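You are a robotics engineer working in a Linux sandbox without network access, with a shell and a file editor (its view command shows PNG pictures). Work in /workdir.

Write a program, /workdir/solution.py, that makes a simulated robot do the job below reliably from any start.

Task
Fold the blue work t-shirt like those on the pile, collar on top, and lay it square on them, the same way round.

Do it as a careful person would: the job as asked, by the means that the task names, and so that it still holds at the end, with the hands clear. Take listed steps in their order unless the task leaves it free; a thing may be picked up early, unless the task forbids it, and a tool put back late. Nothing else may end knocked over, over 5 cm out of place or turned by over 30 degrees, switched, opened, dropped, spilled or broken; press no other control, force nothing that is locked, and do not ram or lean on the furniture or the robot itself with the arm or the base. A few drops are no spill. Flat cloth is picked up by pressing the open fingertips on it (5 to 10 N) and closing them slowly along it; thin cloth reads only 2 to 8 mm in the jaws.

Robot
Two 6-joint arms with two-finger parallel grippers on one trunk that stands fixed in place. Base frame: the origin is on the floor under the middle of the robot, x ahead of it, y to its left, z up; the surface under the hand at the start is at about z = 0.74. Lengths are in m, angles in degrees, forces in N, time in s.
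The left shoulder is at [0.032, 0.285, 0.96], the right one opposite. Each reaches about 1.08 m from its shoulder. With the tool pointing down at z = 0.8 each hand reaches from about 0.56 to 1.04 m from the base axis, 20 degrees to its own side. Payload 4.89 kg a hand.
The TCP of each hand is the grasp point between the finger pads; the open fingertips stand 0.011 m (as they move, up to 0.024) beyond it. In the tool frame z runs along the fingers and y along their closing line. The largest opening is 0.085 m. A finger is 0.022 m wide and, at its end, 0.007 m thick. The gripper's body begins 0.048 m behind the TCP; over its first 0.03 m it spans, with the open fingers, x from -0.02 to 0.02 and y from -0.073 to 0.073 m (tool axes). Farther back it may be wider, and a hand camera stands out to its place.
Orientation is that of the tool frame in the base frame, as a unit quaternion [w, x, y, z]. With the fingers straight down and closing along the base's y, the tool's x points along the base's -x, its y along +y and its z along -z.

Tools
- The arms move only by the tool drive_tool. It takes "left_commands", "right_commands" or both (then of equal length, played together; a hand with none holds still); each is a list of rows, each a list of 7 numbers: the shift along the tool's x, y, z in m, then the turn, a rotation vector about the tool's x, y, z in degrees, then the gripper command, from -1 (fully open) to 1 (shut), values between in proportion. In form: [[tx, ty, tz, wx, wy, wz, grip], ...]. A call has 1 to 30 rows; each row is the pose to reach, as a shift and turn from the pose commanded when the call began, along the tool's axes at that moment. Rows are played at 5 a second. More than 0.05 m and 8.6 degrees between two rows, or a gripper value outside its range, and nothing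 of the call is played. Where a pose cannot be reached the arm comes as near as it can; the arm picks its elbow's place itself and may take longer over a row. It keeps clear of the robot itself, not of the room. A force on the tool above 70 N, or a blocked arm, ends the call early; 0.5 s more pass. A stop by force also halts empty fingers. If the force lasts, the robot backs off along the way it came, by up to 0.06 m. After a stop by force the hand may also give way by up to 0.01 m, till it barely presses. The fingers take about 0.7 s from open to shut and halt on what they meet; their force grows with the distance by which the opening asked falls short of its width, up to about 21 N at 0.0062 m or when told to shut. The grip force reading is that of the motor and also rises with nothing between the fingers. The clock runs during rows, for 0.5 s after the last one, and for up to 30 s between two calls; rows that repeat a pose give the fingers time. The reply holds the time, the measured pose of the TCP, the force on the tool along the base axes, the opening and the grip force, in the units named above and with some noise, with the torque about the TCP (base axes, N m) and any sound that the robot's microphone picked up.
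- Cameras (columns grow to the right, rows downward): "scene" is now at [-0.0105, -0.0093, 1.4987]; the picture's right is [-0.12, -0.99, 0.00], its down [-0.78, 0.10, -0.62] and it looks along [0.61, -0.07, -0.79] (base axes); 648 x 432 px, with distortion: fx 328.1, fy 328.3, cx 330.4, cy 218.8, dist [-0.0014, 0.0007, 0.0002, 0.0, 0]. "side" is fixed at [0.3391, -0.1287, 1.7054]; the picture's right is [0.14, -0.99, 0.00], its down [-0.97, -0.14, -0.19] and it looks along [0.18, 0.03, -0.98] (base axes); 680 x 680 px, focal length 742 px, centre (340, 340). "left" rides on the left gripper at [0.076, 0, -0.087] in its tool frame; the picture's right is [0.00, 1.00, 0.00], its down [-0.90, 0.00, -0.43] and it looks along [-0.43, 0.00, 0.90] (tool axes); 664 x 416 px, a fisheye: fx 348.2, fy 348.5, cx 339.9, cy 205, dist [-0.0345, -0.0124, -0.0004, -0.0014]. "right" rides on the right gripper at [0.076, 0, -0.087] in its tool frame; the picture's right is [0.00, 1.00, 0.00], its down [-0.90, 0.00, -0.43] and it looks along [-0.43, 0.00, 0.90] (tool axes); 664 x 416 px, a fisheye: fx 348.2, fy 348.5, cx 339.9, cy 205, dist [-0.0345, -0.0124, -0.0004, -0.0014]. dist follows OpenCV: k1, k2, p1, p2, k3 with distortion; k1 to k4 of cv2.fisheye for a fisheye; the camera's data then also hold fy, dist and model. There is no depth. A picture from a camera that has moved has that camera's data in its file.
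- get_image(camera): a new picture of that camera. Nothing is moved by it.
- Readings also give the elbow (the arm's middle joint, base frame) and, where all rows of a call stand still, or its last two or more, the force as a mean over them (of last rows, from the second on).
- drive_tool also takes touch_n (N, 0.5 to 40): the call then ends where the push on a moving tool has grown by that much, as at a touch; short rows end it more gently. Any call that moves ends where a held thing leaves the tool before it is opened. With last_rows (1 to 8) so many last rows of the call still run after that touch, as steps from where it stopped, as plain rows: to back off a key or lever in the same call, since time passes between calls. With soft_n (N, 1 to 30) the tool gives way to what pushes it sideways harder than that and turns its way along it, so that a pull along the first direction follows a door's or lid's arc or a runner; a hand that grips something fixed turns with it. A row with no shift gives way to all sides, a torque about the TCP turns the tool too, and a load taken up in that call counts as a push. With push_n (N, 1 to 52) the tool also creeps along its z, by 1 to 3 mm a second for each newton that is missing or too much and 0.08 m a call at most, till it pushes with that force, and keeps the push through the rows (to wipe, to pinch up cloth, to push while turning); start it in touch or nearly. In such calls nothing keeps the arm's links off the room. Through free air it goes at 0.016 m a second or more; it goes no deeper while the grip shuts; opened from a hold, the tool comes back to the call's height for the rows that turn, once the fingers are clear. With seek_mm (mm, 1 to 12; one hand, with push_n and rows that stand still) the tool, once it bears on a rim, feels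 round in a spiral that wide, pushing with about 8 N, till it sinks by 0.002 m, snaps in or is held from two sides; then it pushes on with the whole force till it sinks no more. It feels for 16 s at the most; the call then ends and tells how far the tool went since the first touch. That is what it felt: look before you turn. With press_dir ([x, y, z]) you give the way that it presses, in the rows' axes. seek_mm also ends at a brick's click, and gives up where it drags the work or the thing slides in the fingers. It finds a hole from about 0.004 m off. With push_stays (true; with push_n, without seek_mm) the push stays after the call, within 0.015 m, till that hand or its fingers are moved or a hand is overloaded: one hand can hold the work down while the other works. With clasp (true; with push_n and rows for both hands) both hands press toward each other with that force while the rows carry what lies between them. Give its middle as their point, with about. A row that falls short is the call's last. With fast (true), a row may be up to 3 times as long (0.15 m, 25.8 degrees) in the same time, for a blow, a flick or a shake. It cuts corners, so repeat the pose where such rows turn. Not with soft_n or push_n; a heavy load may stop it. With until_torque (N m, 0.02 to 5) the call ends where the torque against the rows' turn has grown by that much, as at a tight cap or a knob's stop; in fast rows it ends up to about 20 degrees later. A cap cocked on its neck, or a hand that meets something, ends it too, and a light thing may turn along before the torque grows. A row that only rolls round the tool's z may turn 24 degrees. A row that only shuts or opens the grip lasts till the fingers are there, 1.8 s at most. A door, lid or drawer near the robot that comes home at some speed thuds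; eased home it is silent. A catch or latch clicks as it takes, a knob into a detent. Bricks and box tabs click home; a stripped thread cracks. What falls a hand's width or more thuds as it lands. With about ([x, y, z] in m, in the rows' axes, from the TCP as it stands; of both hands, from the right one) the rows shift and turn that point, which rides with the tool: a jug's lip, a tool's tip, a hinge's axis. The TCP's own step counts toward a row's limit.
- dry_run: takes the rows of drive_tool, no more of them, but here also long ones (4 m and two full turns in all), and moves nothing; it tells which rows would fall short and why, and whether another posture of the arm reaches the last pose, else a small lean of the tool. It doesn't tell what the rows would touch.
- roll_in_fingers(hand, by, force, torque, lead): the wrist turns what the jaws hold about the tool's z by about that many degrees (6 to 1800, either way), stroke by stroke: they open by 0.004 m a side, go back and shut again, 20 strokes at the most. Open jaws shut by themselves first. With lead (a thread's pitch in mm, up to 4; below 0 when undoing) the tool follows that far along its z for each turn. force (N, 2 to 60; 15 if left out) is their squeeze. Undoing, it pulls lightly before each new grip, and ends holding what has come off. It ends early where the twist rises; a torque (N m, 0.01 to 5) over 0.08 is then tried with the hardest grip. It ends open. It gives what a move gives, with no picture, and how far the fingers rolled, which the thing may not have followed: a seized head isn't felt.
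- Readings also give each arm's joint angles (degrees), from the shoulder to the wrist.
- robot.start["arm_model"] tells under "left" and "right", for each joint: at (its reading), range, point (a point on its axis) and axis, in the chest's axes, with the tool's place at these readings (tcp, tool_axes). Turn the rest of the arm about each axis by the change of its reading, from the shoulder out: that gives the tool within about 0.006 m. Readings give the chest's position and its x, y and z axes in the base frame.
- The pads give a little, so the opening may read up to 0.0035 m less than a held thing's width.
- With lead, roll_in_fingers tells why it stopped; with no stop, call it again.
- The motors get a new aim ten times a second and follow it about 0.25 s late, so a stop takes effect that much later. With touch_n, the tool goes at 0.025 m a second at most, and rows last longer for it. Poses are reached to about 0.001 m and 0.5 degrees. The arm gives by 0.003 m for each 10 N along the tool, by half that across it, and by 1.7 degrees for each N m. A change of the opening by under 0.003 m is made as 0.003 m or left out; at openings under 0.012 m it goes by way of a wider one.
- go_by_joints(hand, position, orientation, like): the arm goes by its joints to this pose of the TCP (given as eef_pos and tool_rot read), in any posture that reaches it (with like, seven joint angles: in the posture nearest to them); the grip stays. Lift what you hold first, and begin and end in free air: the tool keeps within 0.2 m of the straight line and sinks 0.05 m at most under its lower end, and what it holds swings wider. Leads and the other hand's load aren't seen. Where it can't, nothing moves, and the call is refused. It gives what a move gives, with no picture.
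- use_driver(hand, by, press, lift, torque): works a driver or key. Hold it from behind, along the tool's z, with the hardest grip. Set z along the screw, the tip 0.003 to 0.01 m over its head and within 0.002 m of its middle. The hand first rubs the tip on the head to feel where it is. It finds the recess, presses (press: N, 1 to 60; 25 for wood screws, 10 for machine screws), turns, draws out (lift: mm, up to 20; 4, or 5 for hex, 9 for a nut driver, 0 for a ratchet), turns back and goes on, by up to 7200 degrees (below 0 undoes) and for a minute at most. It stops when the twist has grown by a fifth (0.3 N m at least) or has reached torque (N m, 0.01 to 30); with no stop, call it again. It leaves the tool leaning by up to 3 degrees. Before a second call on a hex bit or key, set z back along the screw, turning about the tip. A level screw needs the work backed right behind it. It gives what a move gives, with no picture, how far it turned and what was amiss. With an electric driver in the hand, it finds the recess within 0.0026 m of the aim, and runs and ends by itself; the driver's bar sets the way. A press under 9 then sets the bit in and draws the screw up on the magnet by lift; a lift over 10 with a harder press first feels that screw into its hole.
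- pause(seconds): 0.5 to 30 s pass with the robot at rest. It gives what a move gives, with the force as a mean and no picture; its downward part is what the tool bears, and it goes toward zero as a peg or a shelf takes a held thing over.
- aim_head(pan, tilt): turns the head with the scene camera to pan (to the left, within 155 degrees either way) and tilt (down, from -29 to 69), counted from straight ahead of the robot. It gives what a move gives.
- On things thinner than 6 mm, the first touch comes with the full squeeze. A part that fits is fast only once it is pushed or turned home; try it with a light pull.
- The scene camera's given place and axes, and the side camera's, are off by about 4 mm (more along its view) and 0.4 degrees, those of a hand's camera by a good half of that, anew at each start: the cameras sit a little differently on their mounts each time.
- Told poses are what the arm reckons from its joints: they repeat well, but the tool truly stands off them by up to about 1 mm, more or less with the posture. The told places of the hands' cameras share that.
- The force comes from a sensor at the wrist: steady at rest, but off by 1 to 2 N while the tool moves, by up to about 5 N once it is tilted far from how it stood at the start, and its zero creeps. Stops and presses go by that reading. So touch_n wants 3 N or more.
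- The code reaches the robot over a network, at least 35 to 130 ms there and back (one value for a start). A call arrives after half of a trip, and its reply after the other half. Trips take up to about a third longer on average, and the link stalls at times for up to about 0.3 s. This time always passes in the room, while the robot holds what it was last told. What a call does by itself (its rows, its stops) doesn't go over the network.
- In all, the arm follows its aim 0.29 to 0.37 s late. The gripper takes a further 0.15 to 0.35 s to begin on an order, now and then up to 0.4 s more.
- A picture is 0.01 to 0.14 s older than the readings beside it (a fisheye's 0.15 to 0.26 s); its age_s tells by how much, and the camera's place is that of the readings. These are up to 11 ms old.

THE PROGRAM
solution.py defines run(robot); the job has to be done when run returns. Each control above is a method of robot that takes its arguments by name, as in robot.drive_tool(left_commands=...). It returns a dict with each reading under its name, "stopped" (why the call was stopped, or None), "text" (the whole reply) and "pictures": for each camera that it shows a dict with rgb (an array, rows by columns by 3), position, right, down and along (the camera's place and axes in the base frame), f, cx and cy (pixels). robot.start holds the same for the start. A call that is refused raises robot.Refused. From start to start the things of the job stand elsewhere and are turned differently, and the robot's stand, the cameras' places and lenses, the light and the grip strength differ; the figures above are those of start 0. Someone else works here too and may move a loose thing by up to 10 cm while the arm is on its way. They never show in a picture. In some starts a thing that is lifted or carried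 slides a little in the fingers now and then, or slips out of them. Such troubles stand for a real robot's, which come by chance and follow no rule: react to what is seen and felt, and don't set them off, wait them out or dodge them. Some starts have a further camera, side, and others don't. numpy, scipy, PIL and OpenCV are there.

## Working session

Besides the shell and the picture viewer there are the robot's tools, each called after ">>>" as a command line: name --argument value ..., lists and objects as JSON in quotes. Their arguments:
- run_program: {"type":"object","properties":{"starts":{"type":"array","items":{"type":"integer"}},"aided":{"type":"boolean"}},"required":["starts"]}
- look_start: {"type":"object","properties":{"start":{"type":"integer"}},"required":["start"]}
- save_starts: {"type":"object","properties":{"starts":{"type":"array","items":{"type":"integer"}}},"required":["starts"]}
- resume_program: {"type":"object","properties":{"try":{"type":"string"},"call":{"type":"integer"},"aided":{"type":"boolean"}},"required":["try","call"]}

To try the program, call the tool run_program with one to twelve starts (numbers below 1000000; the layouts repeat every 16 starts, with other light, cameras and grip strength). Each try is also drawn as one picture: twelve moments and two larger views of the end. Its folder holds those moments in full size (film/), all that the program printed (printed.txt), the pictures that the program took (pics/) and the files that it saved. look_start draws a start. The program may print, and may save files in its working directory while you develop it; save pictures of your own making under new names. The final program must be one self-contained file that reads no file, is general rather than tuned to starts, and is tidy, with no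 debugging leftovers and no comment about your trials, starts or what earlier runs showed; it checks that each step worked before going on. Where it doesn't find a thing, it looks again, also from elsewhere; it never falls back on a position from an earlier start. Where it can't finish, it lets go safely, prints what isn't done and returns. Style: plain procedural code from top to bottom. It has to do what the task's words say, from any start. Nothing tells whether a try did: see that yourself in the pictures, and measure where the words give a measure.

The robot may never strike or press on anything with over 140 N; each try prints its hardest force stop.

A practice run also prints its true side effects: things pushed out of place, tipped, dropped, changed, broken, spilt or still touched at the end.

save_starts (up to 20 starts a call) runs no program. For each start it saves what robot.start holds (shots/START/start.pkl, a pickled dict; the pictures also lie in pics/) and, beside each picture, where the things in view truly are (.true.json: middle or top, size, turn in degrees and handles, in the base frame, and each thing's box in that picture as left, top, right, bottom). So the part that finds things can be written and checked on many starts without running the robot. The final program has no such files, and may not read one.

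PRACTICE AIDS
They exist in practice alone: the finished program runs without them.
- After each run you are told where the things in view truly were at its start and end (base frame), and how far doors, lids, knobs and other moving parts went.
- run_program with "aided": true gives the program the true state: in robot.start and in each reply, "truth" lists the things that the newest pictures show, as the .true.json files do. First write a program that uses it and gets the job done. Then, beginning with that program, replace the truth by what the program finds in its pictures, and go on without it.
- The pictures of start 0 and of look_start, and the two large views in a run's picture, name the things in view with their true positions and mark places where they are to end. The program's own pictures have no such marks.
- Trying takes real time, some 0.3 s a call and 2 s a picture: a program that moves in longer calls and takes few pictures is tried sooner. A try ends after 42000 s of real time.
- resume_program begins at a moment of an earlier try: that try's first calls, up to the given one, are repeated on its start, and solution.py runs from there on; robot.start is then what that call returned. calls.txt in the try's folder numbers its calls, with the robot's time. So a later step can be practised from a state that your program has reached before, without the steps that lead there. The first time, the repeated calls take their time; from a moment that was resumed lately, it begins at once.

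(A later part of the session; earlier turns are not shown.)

View /workdir/v/m0.png

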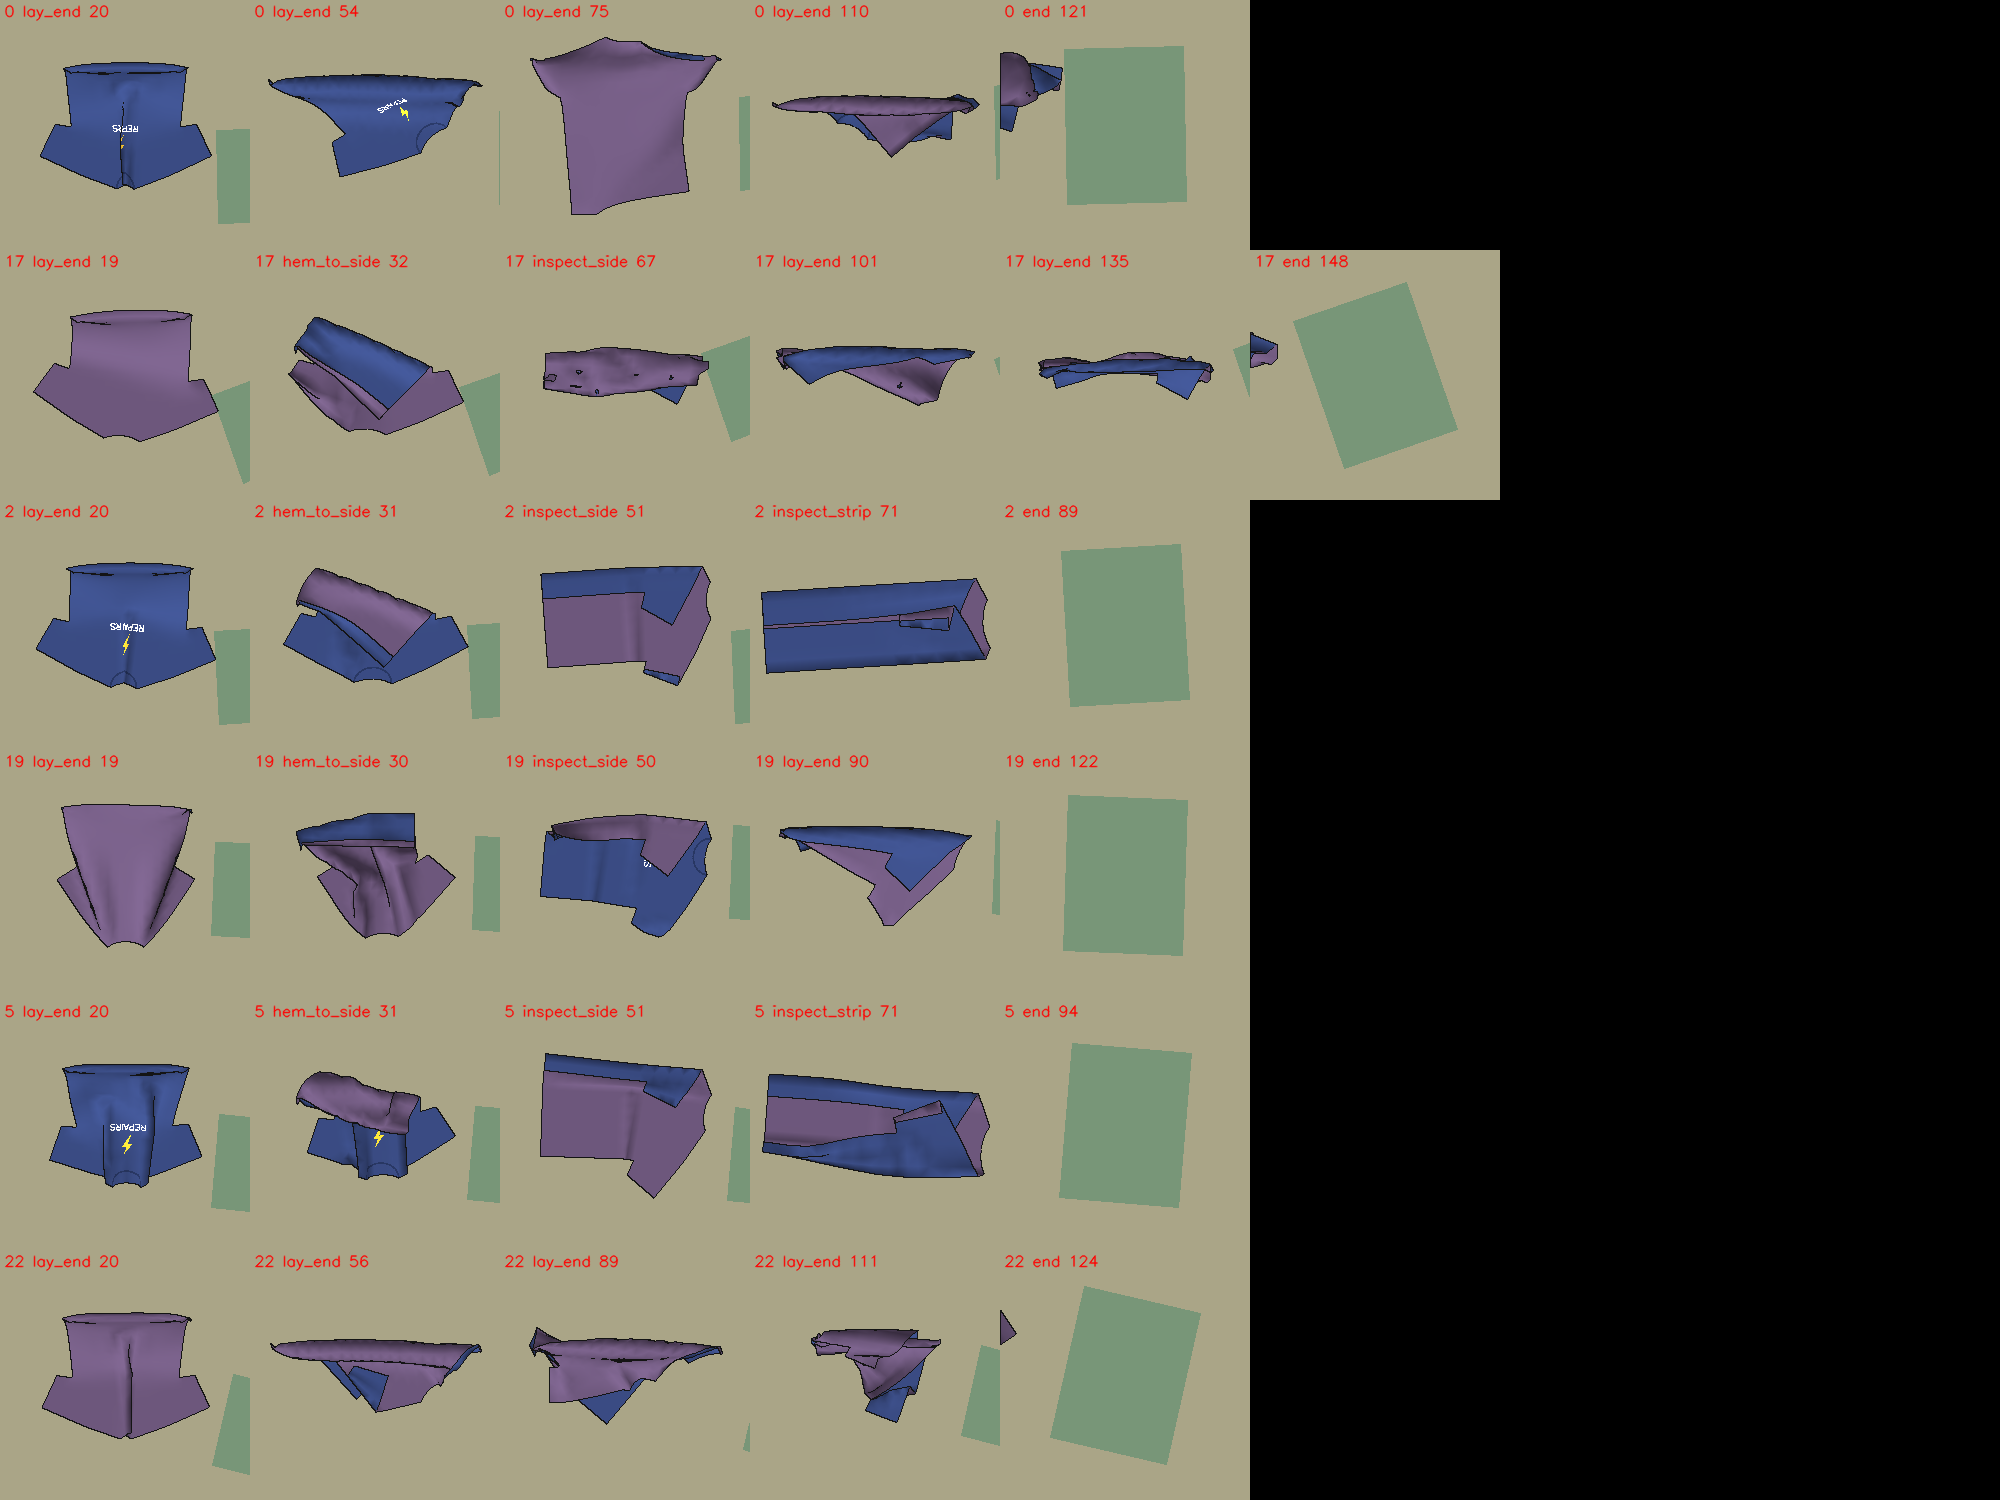

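```bash
cd /workdir; for s in 0 17 2 19; do echo "== $s"; grep -v "^t=" /tmp/s$s/log.txt | grep -v "truth\|   pic" | cut -c1-200 | tail -22; done
```

```text
== 0
variant 0 {'first': 'left', 'sleeve': 0.075, 'chest': 0.1, 'way': 1, 'shoulder inset': 0.02, 'last': {'width': 0.04, 'twist': 90, 'inset': 0.028, 'raised': 0.003}}
pile goal [0.542, -0.512, 1.0]
target left [0.45, 0.262] [0.707, -0.707] 0.045 -> [0.467, 0.248] [0.707, -0.707]
target right [0.45, -0.214] [0.707, 0.707] 0.045 -> [0.464, -0.201] [0.721, 0.693]
hanging 0.708 289 0.506
target right [0.496, -0.043] [1.0, 0.0] 0.06 ->
hanging 0.848 350 0.0
target right [0.504, -0.063] [0.0, 1.0] 0.06 -> [0.512, -0.058] [-0.398, 0.918]
hanging 0.468 281 0.84
target left [0.475, 0.254] [1.0, 0.0] 0.06 -> [0.523, 0.21] [0.98, 0.197]
hanging 0.512 0 0.748
hem? 0.465 0.015 0.031
target right [0.27, 0.202] [1.0, 0.0] 0.06 ->
hanging 0.848 0 0.0
target right [0.458, 0.075] [0.0, 1.0] 0.06 -> [0.459, 0.085] [0.045, 0.999]
hanging 0.28 0 0.812
target left [0.448, 0.044] [1.0, 0.0] 0.06 ->
TROUBLE the shirt could not be spread out
== 17
variant 1 {'first': 'right', 'sleeve': 0.075, 'chest': 0.1, 'way': 1, 'shoulder inset': 0.02, 'last': {'width': 0.05, 'twist': 90, 'inset': 0.017, 'raised': 0.004, 'scoop': 8}}
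pile goal [0.465, -0.241, 19.0]
target left [0.45, 0.583] [0.707, -0.707] 0.045 -> [0.467, 0.567] [0.707, -0.707]
target right [0.45, 0.107] [0.707, 0.707] 0.045 -> [0.463, 0.12] [0.714, 0.7]
hanging 0.66 0 0.492
target right [0.476, 0.452] [0.735, -0.678] 0 -> [0.475, 0.452] [0.735, -0.678]
hanging 0.596 109 0.677
side [0.526, 0.019, 77.548] guess [0.415, 0.015, 90.0] faults [1.972, -5.867, 4.676, -1.038] face False
target right [0.399, 0.056] [1.0, 0.0] 0.05 -> [0.412, 0.059] [0.965, 0.261]
hanging 0.824 0 0.0
target left [0.532, 0.167] [0.0, -1.0] 0.06 -> [0.52, 0.137] [-0.097, -0.995]
hanging 0.244 0 0.784
target right [0.424, 0.269] [1.0, 0.0] 0.06 ->
hanging 0.74 0 0.0
target right [0.373, 0.352] [0.0, 1.0] 0.06 -> [0.375, 0.357] [0.17, 0.985]
hanging 0.156 0 0.692
target left [0.394, 0.148] [1.0, 0.0] 0.06 -> [0.427, 0.126] [0.961, 0.278]
TROUBLE the shirt could not be spread out
== 2
variant 2 {'first': 'left', 'sleeve': 0.11, 'chest': 0.1, 'way': -1, 'shoulder inset': 0.02, 'last': {'width': 0.04, 'twist': 0, 'inset': 0.018, 'raised': 0.003}}
pile goal [0.532, -0.461, 3.0]
target left [0.45, 0.32] [0.707, -0.707] 0.045 -> [0.465, 0.307] [0.718, -0.696]
target right [0.45, -0.156] [0.707, 0.707] 0.045 -> [0.465, -0.141] [0.716, 0.698]
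hanging 0.704 274 0.517
target right [0.533, 0.184] [0.93, -0.367] 0 -> [0.523, 0.187] [0.93, -0.367]
hanging 0.488 0 0.715
side [0.834, -0.222, 92.699] guess [0.776, -0.248, 90.0] faults [0.421, -0.489, 0.769, 0.225] face False
target right [0.501, -0.088] [0.999, 0.047] 0.04 -> [0.514, -0.084] [0.963, 0.269]
target left [0.57, 0.427] [0.74, -0.673] 0.04 -> [0.582, 0.414] [0.741, -0.671]
far fold [0.756, 0.114] 92.43 fit [0.624, -0.232, 92.699] whole 0.177 0.355
near fold [0.512, 0.103] 93.073 more -0.01 -0.01
strip side 1 [(0.07, 0.104), (0.12, 0.106), (0.16, 0.107), (0.21, 0.108), (0.25, 0.109), (0.48, 0.112), (0.52, 0.112), (0.55, 0.114), (0.59, 0.115), (0.63, 0.116)]
strip side -1 [(0.07, -0.136), (0.12, -0.135), (0.16, -0.134), (0.21, -0.134), (0.25, -0.132), (0.3, -0.132), (0.53, -0.129), (0.57, -0.127), (0.6, -0.127)]
strip [0.646, -0.223, 93.443] length 0.673 width 0.241
target left [0.555, -0.211] [-0.06, 0.998] 0 -> [0.555, -0.207] [-0.06, 0.998]
target right [0.732, -0.2] [-0.06, 0.998] 0 -> [0.731, -0.186] [-0.06, 0.998]
chest [0.643, -0.196] 0.142 pull 0.1 [np.float64(0.1), np.float64(0.12000000000000001), np.float64(0.13999999999999999), np.float64(0.16), np.float64(0.18), np.float64(0.19999999999999998), np.float64
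waist fold 0.252 [0.264, 0.261, 0.261, 0.258, 0.257, 0.254, 0.253, 0.251, 0.251, 0.249, 0.247, 0.247, 0.247, 0.244, 0.244, 0.244, 0.244, 0.243, 0.241, 0.24, 0.24, 0.267] more 0.1
TROUBLE a place is out of reach
== 19
variant 3 {'first': 'right', 'sleeve': 0.11, 'chest': 0.1, 'way': 1, 'shoulder inset': 0.035, 'last': {'width': 0.04, 'twist': 90, 'inset': 0.028, 'raised': 0.003}}
pile goal [0.775, -0.35, -2.0]
target left [0.65, 0.387] [0.707, -0.707] 0.045 -> [0.663, 0.374] [0.698, -0.716]
target right [0.65, -0.089] [0.707, 0.707] 0.045 -> [0.664, -0.075] [0.706, 0.709]
hanging 0.708 0 0.523
target right [0.612, 0.237] [0.684, -0.729] 0 -> [0.617, 0.231] [0.684, -0.729]
hanging 0.496 56 0.709
side [0.841, -0.158, 83.521] guess [0.895, -0.181, 90.0] faults [0.152, -0.716, 1.257, -0.54] face True
no grasp {'right': (array([0.554875, 0.001   ]), array([1., 0.]), 0.05)}
tips [(-100, 39), (-124, 10), (-67, 57), (-78, 44), (-117, 3), (-91, -4), (-87, -3), (115, 83), (-61, 3), (155, 3), (142, 9), (135, 8), (129, 6), (124, 8), (119, 8), (-16, 6), (61, 140), (109, 4), (10
target right [0.768, -0.145] [0.127, 0.992] 0 -> [0.769, -0.133] [0.127, 0.992]
hanging 0.808 0 0.0
target left [0.614, 0.116] [0.0, -1.0] 0.06 -> [0.609, 0.103] [0.358, -0.934]
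hanging 0.324 0 0.775
target right [0.565, 0.163] [1.0, 0.0] 0.06 ->
hanging 0.612 35 0.0
target right [0.763, 0.03] [0.0, 1.0] 0.06 ->
target right [0.762, 0.03] [0.0, 1.0] 0.06 ->
TROUBLE the shirt could not be spread out
```

```bash
cd /workdir && wc -l dev/* && cat dev/core*
```

```text
  394 dev/core.py
    9 dev/e1.py
   17 dev/e2.py
   19 dev/e3.py
   32 dev/e4.py
   33 dev/e5.py
   68 dev/e6.py
  204 dev/e7.py
   45 dev/e8.py
   37 dev/e9.py
  296 dev/fold.py
  156 dev/grip.py
  357 dev/lib.py
  100 dev/shape.py
  256 dev/spread.py
   80 dev/survey.py
 2103 total
import time, pickle  #dbg
from itertools import product

import numpy as np
import cv2
from scipy import ndimage
from scipy.spatial.transform import Rotation

HANDS = ("left", "right")
OTHER = {"left": "right", "right": "left"}
OUT = {"left": 1.0, "right": -1.0}
UP = np.array([0.0, 0.0, 1.0])
TABLE = 0.74
UPPER, FORE, OFFSET, WRIST, TOOL = 0.425, 0.392, 0.127, 0.1, 0.242
FOOT = {"left": np.array([0.06, 0.42, 0.96]), "right": np.array([0.06, -0.42, 0.96])}
CELL = 0.003
GRID = np.stack(np.meshgrid(np.arange(0.1, 1.6, CELL), np.arange(-1.4, 1.3, CELL), indexing="ij"), -1)
S = {}


class Trouble(Exception):
    pass


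def note(*a):  #dbg
    with open("log.txt", "a") as f:  #dbg
        print(*[np.round(x, 3).tolist() if isinstance(x, (np.ndarray, float)) else x for x in a], file=f)  #dbg


def save(name, im):  #dbg
    S["n"] = S.get("n", 0) + 1  #dbg
    cv2.imwrite(f"d{S['n']:03d}_{name}.png", im)  #dbg


# ---------------------------------------------------------------- geometry

def unit(v):
    v = np.asarray(v, float)
    return v / (np.linalg.norm(v) + 1e-12)


def heading(deg):
    return np.array([np.cos(np.radians(deg)), np.sin(np.radians(deg))])


def bearing(v):
    return float(np.degrees(np.arctan2(v[1], v[0])))


def wrap(deg, period=360.0):
    return (deg + period / 2) % period - period / 2


def leftward(v):
    return np.array([-v[1], v[0]])


def at(xy, z):
    return np.array([xy[0], xy[1], z])


def turned(axis, deg):
    return Rotation.from_rotvec(unit(axis) * np.radians(deg)).as_matrix()


def down(yaw=0.0, tilt=0.0):
    """Tool pointing down, jaws closing across the heading yaw, fingers tilted toward that heading."""
    return turned(UP, yaw) @ turned([0, -1, 0], tilt) @ np.diag([-1.0, 1.0, -1.0])


def posture(hand, p, R):
    """Joint places of an arm for a tool pose; span is the distance from shoulder to wrist."""
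    wrist = np.asarray(p) - TOOL * R[:, 2]
    d = wrist - FOOT[hand]
    pan = np.arctan2(d[1], d[0]) + OUT[hand] * np.arcsin(OFFSET / max(np.hypot(d[0], d[1]), OFFSET))
    ahead = np.array([np.cos(pan), np.sin(pan), 0.0])
    across = np.cross(UP, ahead)
    link = unit(np.cross(R[:, 2], across))
    cuff = wrist - WRIST * link
    r, h = (cuff - FOOT[hand]) @ ahead, cuff[2] - FOOT[hand][2]
    span = np.hypot(r, h)
    rise = np.arctan2(h, r) + np.arccos(np.clip((UPPER ** 2 + span ** 2 - FORE ** 2) / (2 * UPPER * span), -1, 1))
    roll = np.degrees(np.arctan2(-R[:, 0] @ np.cross(link, R[:, 2]), -R[:, 0] @ link))
    return {"span": span, "roll": roll, "wrist": wrist, "cuff": cuff, "inward": -OUT[hand] * across,
            "elbow": FOOT[hand] + UPPER * (np.cos(rise) * ahead + np.sin(rise) * UP)}


def reaches(hand, p, R, floor=TABLE, most=0.803):
    a = posture(hand, p, R)
    if not (0.175 <= a["span"] <= most and abs(a["roll"]) < 168):
        return False
    bench = S["bench"]
    for end, radius in [(end, r) for *ends, r in limbs(hand, p, R, 0.045)[4:10] for end in ends]:
        if (end[2] - radius < floor + 0.006 or end[0] + radius > bench.get("back", 9) - 0.02
                or end[1] - radius < bench.get("right", -9) or np.hypot(end[0], end[1]) - radius < 0.08):
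            return False
    return True


def leaned(hand, p, R, limit=90, floor=TABLE, wish=0):
    """R leaned away from the arm's foot just as far as it takes to reach p; None where p is out of reach."""
    axis = np.cross(at(np.asarray(p) - FOOT[hand], 0), UP)
    for angle in sorted(range(-30, limit + 1, 2), key=lambda a: abs(a - wish)):
        if reaches(hand, p, turned(axis, angle) @ R, floor):
            return turned(axis, angle) @ R
    return None


def fingertip(width):
    """How far the fingertips stand beyond the TCP at this opening."""
    return np.sqrt(0.0572 ** 2 - (width / 2 - 0.0049) ** 2) - 0.0326


def limbs(hand, p, R, width):
    """The arm as capsules (end, end, radius), the four of the fingers first."""
    a = posture(hand, p, R)
    side, foot, elbow, cuff = a["inward"], FOOT[hand], a["elbow"], a["cuff"]
    half, z = width / 2, R[:, 2]
    parts = []
    for y in (R[:, 1], -R[:, 1]):
        parts += [(p + y * (half + 0.004) + z * (fingertip(width) - 0.006), p + y * (half + 0.008) - z * 0.02, 0.015),
                  (p + y * (half + 0.015) - z * 0.03, p + y * (half / 2 + 0.03) - z * 0.08, 0.024)]
    return parts + [(p - z * 0.07, p - z * 0.1, 0.035), (p - z * 0.095, p - z * 0.095 + R[:, 0] * 0.08, 0.026),
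                    (a["wrist"] - z * 0.02, p - z * 0.09, 0.052), (cuff, a["wrist"], 0.06),
                    (cuff - side * OFFSET, cuff + side * 0.02, 0.058), (elbow, cuff - side * OFFSET, 0.058),
                    (elbow + side * 0.16, elbow, 0.075), (foot + side * 0.138, elbow + side * 0.131, 0.066),
                    (foot, foot + side * 0.17, 0.075), (foot - UP * 0.15, foot, 0.08)]


def beads(parts):
    """Capsules as rows of spheres: x, y, z, radius."""
    return np.array([[*(a + (b - a) * s), r] for a, b, r in parts
                     for s in np.linspace(0, 1, int(np.linalg.norm(b - a) / (0.6 * r)) + 2)])


def gap(a, b):
    return float((np.linalg.norm(a[:, None, :3] - b[None, :, :3], axis=-1) - a[:, None, 3] - b[None, :, 3]).min())


def clearance(poses, width=0.045):  #dbg
    return gap(*(beads(limbs(h, *poses[h][:2], width)) for h in HANDS))  #dbg


def best_pair(options, width, rising=()):
    """Of each hand's options (cost, place, turn) the cheapest two that keep the arms apart, also with some hands raised, or None."""
    arms = {}
    for pair in sorted(product(*(range(len(options[h])) for h in HANDS)), key=lambda ks: sum(options[h][k][0] for h, k in zip(HANDS, ks))):
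        for h, k in zip(HANDS, pair):
            if (h, k) not in arms:
                _, p, R = options[h][k]
                arms[h, k] = [beads(limbs(h, p + UP * up * (h in rising), R, width)) for up in (0.0, 0.09)]
        if all(gap(*both) > 0.02 for both in zip(*(arms[key] for key in zip(HANDS, pair)))):
            return {h: options[h][k][1:] for h, k in zip(HANDS, pair)}
    return None


# ---------------------------------------------------------------- motion

def pose(hand):
    w, x, y, z = S["now"][hand + "_tool_rot"]
    return np.array(S["now"][hand + "_eef_pos"], float), Rotation.from_quat([x, y, z, w]).as_matrix()


def yaw_of(R):
    return bearing(R[:, 1]) - 90


def fingertips(hand):
    p, R = pose(hand)
    return p + R[:, 2] * fingertip(0.0)


def opening(hand):
    return S["now"][hand + "_grip_width"]


def holds(hand):
    return S["jaw"][hand] == 0 and opening(hand) > 0.0012


def take(reply):
    if "left_eef_pos" in reply:
        S["now"] = reply
    return reply


def play(paths, **options):
    """Play rows of (position, rotation, opening) for one or both hands; returns why it stopped, if it did."""
    count = len(next(iter(paths.values())))
    for first in range(0, count, 30):
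        commands = {}
        for hand, path in paths.items():
            p0, R0 = pose(hand)
            commands[hand + "_commands"], last = [], np.zeros(3)
            for p, R, S["jaw"][hand] in path[first:first + 30]:
                spin = Rotation.from_matrix(R0.T @ R).as_rotvec(degrees=True)
                last = spin - 360 * unit(spin) * (np.linalg.norm(spin - last) > 180)
                commands[hand + "_commands"].append([float(v) for v in (*R0.T @ (p - p0), *last, np.clip(1 - 2 * S["jaw"][hand] / 0.085, -1, 1))])
        t0 = time.time()  #dbg
        r = take(S["robot"].drive_tool(**commands, **options))
        extra = [l for l in r["text"].split("\n") if l and not l.startswith(("left_", "right_", "time_s", "chest", "head", "left joints", "right joints", "truth"))]  #dbg
        if extra: note("   >>", " / ".join(extra)[:300])  #dbg
        note(f"t={r['time_s']:.1f} n={min(30, count - first)} real={time.time() - t0:.0f}", *[f"| {h[0]} {np.round(r[h+'_eef_pos'],3)} F{r[h+'_wrist_force']} w={r[h+'_grip_width']}" for h in HANDS])  #dbg
        if r["stopped"]:
            return r["stopped"]
        if any(np.linalg.norm(pose(h)[0] - paths[h][first:first + 30][-1][0]) > 0.015 for h in paths):
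            return "fell short"
    return None


def rows(ways, step):
    """Rows from the present poses through waypoints (position, rotation[, opening]), the hands in step."""
    last = {h: pose(h) for h in ways}
    width = dict(S["jaw"])
    paths = {h: [] for h in ways}
    for k in range(len(next(iter(ways.values())))):
        legs, count = {}, 1
        for h, way in ways.items():
            (p0, R0), (p, R) = last[h], way[k][:2]
            width[h] = way[k][2] if len(way[k]) > 2 else width[h]
            spin = Rotation.from_matrix(R0.T @ R).as_rotvec()
            rolls = [posture(h, p0 + (p - p0) * s, R0 @ Rotation.from_rotvec(spin * s).as_matrix())["roll"] for s in (0, 0.5, 1)]
            if abs(rolls[1] - (rolls[0] + rolls[2]) / 2) > 130:
                spin -= 2 * np.pi * unit(spin)
            count = max(count, int(np.ceil(max(np.linalg.norm(p - p0) / step, np.degrees(np.linalg.norm(spin)) / max(7.8, 170 * step)))))
            legs[h], last[h] = (p0, R0, p, spin), (p, R)
        for h, (p0, R0, p, spin) in legs.items():
            paths[h] += [(p0 + (p - p0) * s, R0 @ Rotation.from_rotvec(spin * s).as_matrix(), width[h])
                         for s in np.arange(1, count + 1) / count]
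    return paths


def move(ways, step=0.045, rest=0, **options):
    """Go through the waypoints in rows of this length and wait there for some rows; returns why it stopped, if it did."""
    paths = {h: path + path[-1:] * rest for h, path in rows(ways, step).items()}
    why = play(paths, **options, **({"fast": True} if step > 0.046 else {}))
    if why in ("fell short",) or (why and "left the tool" in why):
        why = play(rows({h: way[-1:] for h, way in ways.items()}, min(step, 0.045)), **options)
    return why


def spot(hand, p, yaw=0.0, wish=0):
    """A pose at p with the tool as upright as the arm's reach allows, drawn in where p is too far."""
    p = np.asarray(p, float)
    for _ in range(60):
        R = leaned(hand, p, down(yaw), wish=wish)
        if R is not None:
            return p, R
        p = p + 0.01 * unit(FOOT[hand] + [0.45, 0, 0] - p)
    raise Trouble("a place is out of reach")


def carrying(tips, yaws, floor=TABLE):
    """Poses that bring both shut hands' fingertips to these points, leaned no more than reach and room ask for, or None."""
    options = {}
    for h in HANDS:
        inward = np.cross(tips[OTHER[h]] - tips[h], UP)
        turns = [leaned(h, tips[h] + 0.015 * UP, turned(inward, tilt) @ down(yaws[h]), 80 - tilt, floor) for tilt in (0, 15, 30, 45)]
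        options[h] = [(R[2, 2], tips[h] - R[:, 2] * fingertip(0.0), R) for R in turns if R is not None]
    return best_pair(options, 0.01)


def carry(stations, step=0.045, rest=0):
    """Take both hands through a list of poses; returns whether they got there and still hold the cloth."""
    if any(poses is None for poses in stations):
        raise Trouble("a place is out of reach")
    return not move({h: [poses[h] for poses in stations] for h in HANDS}, step, rest) and all(holds(h) for h in HANDS)


def set_jaws(hands, width):
    return play({h: [(*pose(h), width)] for h in hands})


# ---------------------------------------------------------------- pictures

def project(pic, points):
    d = (points - np.asarray(pic["position"])).astype(np.float32)
    x, y, z = (d @ np.asarray(pic[k], np.float32) for k in ("right", "down", "along"))
    k = pic.get("dist")
    if pic.get("model") == "fisheye":
        r = np.hypot(x, y) + 1e-9
        t = np.arctan2(r, z)
        s = t * np.polyval([k[3], k[2], k[1], k[0], 1], t * t) / r
        u, v, ok = x * s, y * s, t < 0.98
    else:
        u, v = x / np.maximum(z, 0.02), y / np.maximum(z, 0.02)
        r2 = u * u + v * v
        ok = (z > 0.02) & (r2 < 4)
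        if k is not None:
            s = np.polyval([k[4], k[1], k[0], 1], r2)
            u, v = u * s + 2 * k[2] * u * v + k[3] * (r2 + 2 * u * u), v * s + k[2] * (r2 + 2 * v * v) + 2 * k[3] * u * v
    u, v = u * pic["f"] + pic["cx"], v * pic.get("fy", pic["f"]) + pic["cy"]
    height, width = pic["rgb"].shape[:2]
    return u, v, ok & (u >= 1) & (v >= 1) & (u <= width - 2) & (v <= height - 2)


def rays(pic, u, v):
    x, y = (u - pic["cx"]) / pic["f"], (v - pic["cy"]) / pic.get("fy", pic["f"])
    z = np.ones_like(x)
    if pic.get("model") == "fisheye":
        k, t = pic["dist"], np.linspace(0, 1.4, 200)
        r = np.hypot(x, y) + 1e-9
        t = np.interp(r, t * np.polyval([k[3], k[2], k[1], k[0], 1], t * t), t)
        x, y, z = x / r * np.sin(t), y / r * np.sin(t), np.cos(t)
    d = np.stack([x, y, z], -1) @ np.array([pic["right"], pic["down"], pic["along"]])
    return d / np.linalg.norm(d, axis=-1, keepdims=True)


def behind_arms(pic, camera):
    """The pixels that show the robot's own arms."""
    height, width = pic["rgb"].shape[:2]
    d = rays(pic, *np.meshgrid(np.arange(1.5, width, 4), np.arange(1.5, height, 4))).astype(np.float32)
    hit = np.zeros(d.shape[:2], bool)
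    for hand in HANDS:
        parts = limbs(hand, *pose(hand), opening(hand))
        for bead in beads(parts[:5] if hand == camera else parts):
            c = (bead[:3] - pic["position"]).astype(np.float32)
            hit |= d @ c > np.sqrt(max(c @ c - bead[3] ** 2, 0))
    return cv2.resize(hit.astype(np.uint8), (width, height), interpolation=cv2.INTER_NEAREST) > 0


def picture(camera, reply=None):
    """A picture with its blue cloth, the yellow and white of the print on it, and the arms marked."""
    reply = reply or take(S["robot"].get_image(camera=camera))
    for t in reply.get("truth", []):  #dbg
        if t["name"].startswith("blue"): S["truth"] = t; note("   truth", camera, t.get("own_corners"), t.get("neck"), t.get("lies_open"), t.get("top_z"))  #dbg
    S["piletruth"] = [(t["centre"], t["yaw"] + 90) for t in reply.get("truth", []) if t["name"].startswith("folded")]  #dbg
    pic = dict(reply["pictures"][camera])
    tone = np.log(cv2.GaussianBlur(pic["rgb"].astype(np.float32), (0, 0), 0.9) + 4)
    blue, green = tone[..., 2] - tone[..., 1], tone[..., 1] - tone[..., 0]
    cloth = ((blue - 0.6 * green > 0.08) & (blue > 0.11)).astype(np.uint8)
    pic["arms"] = behind_arms(pic, camera).astype(np.uint8)
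    pic["cloth"] = ndimage.binary_fill_holes(cv2.morphologyEx(cloth, cv2.MORPH_OPEN, np.ones((3, 3), np.uint8))).astype(np.uint8)
    if camera != "side": S["pk"] = S.get("pk", 0) + 1; pickle.dump({"now": {k: v for k, v in S["now"].items() if k not in ("pictures", "truth", "text")}, "camera": camera, "pile": S["pile"], "bench": S["bench"], "truth": S.get("truth"), "pos": pic["position"]}, open(f"p{S['pk']:03d}_{camera}.pkl", "wb")); note("   pic", S["pk"], camera)  #dbg
    pic["tone"] = np.stack([tone[..., 1], green, blue], -1)
    return pic


def head_picture(point):
    d = np.asarray(point, float) - S["eye"]
    tilt = np.clip(np.degrees(np.arctan2(-d[2], np.hypot(d[0], d[1]))), -25, 68)
    if np.hypot(bearing(d) - S["gaze"][0], tilt - S["gaze"][1]) > 4:
        S["gaze"] = (bearing(d), float(tilt))
        take(S["robot"].aim_head(pan=S["gaze"][0], tilt=S["gaze"][1]))
    return picture("scene")


def level(xy, z):
    return np.concatenate([xy, np.full(xy.shape[:-1] + (1,), z)], -1)


def lookup(pic, points):
    """For a sheet of points in the room: where the picture shows cloth, where it shows anything, and the tones."""
    u, v, ok = project(pic, points)
    u, v = u.astype(np.float32), v.astype(np.float32)
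    seen = ok & (cv2.remap(pic["arms"] * 255, u, v, cv2.INTER_LINEAR) == 0)
    cloth = seen & (cv2.remap(pic["cloth"] * 255, u, v, cv2.INTER_LINEAR) > 127)
    return cloth, seen, cv2.remap(pic["tone"], u, v, cv2.INTER_LINEAR)


def blobs(mask, least):
    """The filled patches of a mask with at least so many cells, largest first."""
    labels, count = ndimage.label(ndimage.binary_fill_holes(mask))
    sizes = np.bincount(labels.ravel(), minlength=count + 1)
    return [labels == k for k in np.argsort(-sizes) if k and sizes[k] >= least]


def grown(mask, cells):
    return cv2.dilate(mask.astype(np.uint8), cv2.getStructuringElement(cv2.MORPH_ELLIPSE, (2 * cells + 1,) * 2)) > 0


def cell_of(xy):
    return tuple(np.clip(np.round((np.asarray(xy)[:2] - GRID[0, 0]) / CELL).astype(int), 0, np.array(GRID.shape[:2]) - 1))


def begin(robot):
    S.clear()
    S.update(robot=robot, now=robot.start, gaze=(999.0, 999.0), bench={}, pile=None)
    S["jaw"] = {h: opening(h) if opening(h) > 0.015 else 0.0 for h in HANDS}
    S["eye"] = np.array([-0.03, 0.0, 1.48])


def topview(name, pic, marks=(), lines=(), z=TABLE + 0.004, other=None):  #dbg
    im, best = np.zeros(GRID.shape[:2] + (3,), "u1"), np.full(GRID.shape[:2], 99.0)  #dbg
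    for q in [pic] + [other] * (other is not None):  #dbg
        u, v, ok = project(q, level(GRID, z))  #dbg
        u[~ok] = -9  #dbg
        cost = np.linalg.norm(level(GRID, z) - q["position"], axis=-1) + 100 * ~ok + 5 * cv2.remap(q["arms"], u.astype("f4"), v.astype("f4"), cv2.INTER_NEAREST)  #dbg
        im[cost < best] = cv2.remap(q["rgb"][..., ::-1].copy(), u.astype("f4"), v.astype("f4"), cv2.INTER_LINEAR)[cost < best]  #dbg
        best = np.minimum(best, cost)  #dbg
    for m in marks: cv2.circle(im, tuple(int(x) for x in cell_of(m)[::-1]), 3, (0, 0, 255), 1)  #dbg
    for l in lines: cv2.polylines(im, [np.array([cell_of(m)[::-1] for m in l], np.int32)], True, (0, 255, 255), 1)  #dbg
    save(name, im[:400, 130:830][::-1, ::-1])  #dbg
```

```bash
cd /workdir && cat dev/grip*
```

```text
# ---------------------------------------------------------------- taking hold of cloth

def left_end(pile):
    return placed([FOLDED_WIDTH / 2, 0], pile)[1] + FOLDED_LENGTH / 2 * abs(heading(pile[2])[1])


def work_y(span):
    """Where along the bench something so wide lies clear of the pile and best in reach of both hands."""
    return float(max(min(0.0, S["bench"]["left"] - 0.1 - span / 2), left_end(S["pile"]) + 0.04 + span / 2))


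def on_pile(xy):
    """The places on the bench that the pile covers or hides from the head."""
    d, axis = xy - S["pile"][:2], heading(S["pile"][2])
    return (np.abs(d @ axis - 0.03) < FOLDED_LENGTH / 2 + 0.06) & (np.abs(d @ leftward(axis) + 0.02) < FOLDED_WIDTH / 2 + 0.05)


def on_bench(xy):
    bench = S["bench"]
    return (xy[..., 0] > bench["front"] - 0.1) & (xy[..., 0] < bench["back"] + 0.2) & (xy[..., 1] < bench["left"] + 0.05) & ~on_pile(xy)


def shirt_in(pic):
    """The shirt's patch on the bench (or None), the cells that the picture shows, and their tones."""
    cloth, seen, tone = lookup(pic, level(GRID, TABLE + 0.004))
    free = on_bench(GRID)
    found = blobs(cloth & free, 0.004 / CELL ** 2)
    return (found[0] if found else None), seen & free, tone


def see_shirt(near):
    """The shirt on the bench as the head sees it."""
    for y in (near[1], near[1] + 0.4, near[1] - 0.4):
        pic = head_picture([near[0], y, TABLE])
        shirt, seen, tone = shirt_in(pic)
        if shirt is not None:
            S["dbgpic"] = pic  #dbg
            S["shirt"] = GRID[shirt].mean(0)
            return shirt, seen, tone
    raise Trouble("the shirt is not in sight")


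def farthest(points, way, depth=0.012):
    along = points @ way
    return points[(along > along.max() - depth) & (np.linalg.norm(points - points[along.argmax()], axis=1) < 0.04)].mean(0)


def touching(xy, R, width, up):
    """The TCP's place when the lowest point of the fingertips is so far above the bench at xy."""
    return at(xy, TABLE + up + 0.011 * abs(R[2, 0])) - R[:, 2] * fingertip(width)


def grasps(hand, xy, yaw, leeway):
    """The ways in which a hand can put both fingertips on the bench at xy, the jaws closing about across yaw."""
    pan, found = bearing(xy - FOOT[hand][:2]), []
    pan += np.clip(wrap(yaw_of(pose(hand)[1]) - pan), -25, 25)
    if xy[0] < S["bench"]["front"] + 0.005:
        return found
    for turn in range(-leeway, leeway + 1, 15):
        for tilt in range(-20, 41, 10):
            R = down(pan + wrap(yaw + turn - pan, 180), tilt)
            if all(reaches(hand, touching(xy, R, 0.04, up), R) for up in (0, 0.12)):
                found.append((abs(turn) + 1.2 * abs(tilt), touching(xy, R, 0.04, 0.03), R))
    return found


def grasp_turns(targets, leeway, twist=0):
    """Turns of the tools for the targets (point, inward) at which the arms keep apart, or None."""
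    poses = best_pair({h: grasps(h, targets[h][0], bearing(targets[h][1]) + twist, leeway) if h in targets else [(0, *pose(h))] for h in HANDS}, 0.045, targets)
    return poses and {h: (targets[h][0], poses[h][1]) for h in targets}


def hover(goals, up=0.12):
    """Bring open hands above their goals (place, turn), first rising clear of the cloth."""
    ways = {}
    for h, (xy, R) in goals.items():
        p0, R0 = pose(h)
        ways[h] = [(at(p0, max(p0[2], TABLE + 0.12)), R0, 0.045), (touching(xy, R, 0.045, up), R, 0.045)]
    return move(ways, step=0.08, rest=1)


def toward_other(places):
    """For two hands at work close together, the way from each to the other; else nothing."""
    near = len(places) == 2 and np.linalg.norm(places["left"] - places["right"]) < 0.3
    return {h: unit(places[OTHER[h]] - places[h])[:2] if near else np.zeros(2) for h in places}


def pinch(goals, width, raised=0.0, scoop=0):
    """Press the open fingertips on the cloth and close them along the bench, leaving the cloth between two hands as it lies."""
    inner = toward_other({h: xy for h, (xy, _) in goals.items()})
    goals = {h: (xy, turned(np.cross(at(inner[h], 0), UP), scoop) @ R) for h, (xy, R) in goals.items()}
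    if move({h: [(touching(xy, R, width, up + raised), R, width) for up in (0.04, 0.008, 0.002, -0.001)] for h, (xy, R) in goals.items()}):
        return
    parts = (0.75, 0.5, 0.25, 0.0, 0.0) if any(v.any() for v in inner.values()) else (0.6, 0.0)
    if play({h: [(touching(xy + inner[h] * width * (1 - s) / 2, R, s * width, raised - 0.001 * (s > 0)), R, s * width) for s in parts] for h, (xy, R) in goals.items()}):
        set_jaws(goals, 0.0)


def close_look(hand, point, inward, corner, inset):
    """Where the hand's camera finds an edge or a corner that was seen from afar: (place to pinch, inward) or None."""
    pic = picture(hand)
    if not corner:
        ends = edge_scan(pic, between(*(point + 0.06 * inward + s * leftward(inward) for s in (-0.012, 0.012)), 7), -inward, reach=0.11)
        return (np.median(ends, 0) + inset * inward, inward) if len(ends) > 2 else None
    steps = np.arange(-0.09, 0.09, 0.0015)
    area = point + np.stack(np.meshgrid(steps, steps, indexing="ij"), -1)
    found = blobs(lookup(pic, level(area, TABLE + 0.004))[0] & (np.linalg.norm(area - point, axis=-1) < corner + 0.02), 150)
    if not found:
        return None
    points = area[found[0]]
    end = farthest(points, -inward, 0.004)
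    inward = unit(points[np.linalg.norm(points - end, axis=1) < 0.035].mean(0) - end)
    return (end + (inset + 0.004) * inward, inward) if np.linalg.norm(end - point) < corner else None


def take_hold(targets, leeway=90, width=0.04, twist=0, inset=0.014, **style):
    """Pinch with each hand its target (point on the outline, inward, search radius for a corner or 0 for an edge)."""
    for deeper in (0.0, 0.004, 0.008):
        goals = grasp_turns(targets, leeway, twist)
        if not goals:
            note("no grasp", targets)  #dbg
            return False
        let_go(targets)
        if hover(goals):
            return False
        found = {h: close_look(h, *target, inset + deeper) for h, target in targets.items()}
        for h in targets: note("target", h, *targets[h], "->", *(found[h] or ()))  #dbg
        goals = all(found.values()) and grasp_turns(found, leeway, twist)
        if not goals:
            return False
        pinch(goals, width, **style)
        targets = {h: target for h, target in targets.items() if not holds(h)}
        if not targets:
            return True
    return False


def let_go(hands):
    if any(S["jaw"][h] < 0.02 for h in hands):
        set_jaws(hands, 0.045)


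def withdraw(hands):
    """Open, rise clear of the cloth and go aside."""
    let_go(hands)
    move({h: [(at(pose(h)[0], max(pose(h)[0][2], TABLE + 0.16)), pose(h)[1]), park(h)] for h in hands}, step=0.08)


def look_along(fit, stations, width, height=0.27, turn=0):
    """The hands' pictures from above the shirt, so far down from its top, looking toward the collar."""
    let_go(stations)
    move({h: [(at(pose(h)[0], max(pose(h)[0][2], TABLE + 0.12)), pose(h)[1]),
              (*spot(h, at(placed(place, fit), TABLE + height), fit[2] + 180 + turn), width)] for h, place in stations.items()}, step=0.08, rest=1)
    return {h: picture(h) for h in stations}
```

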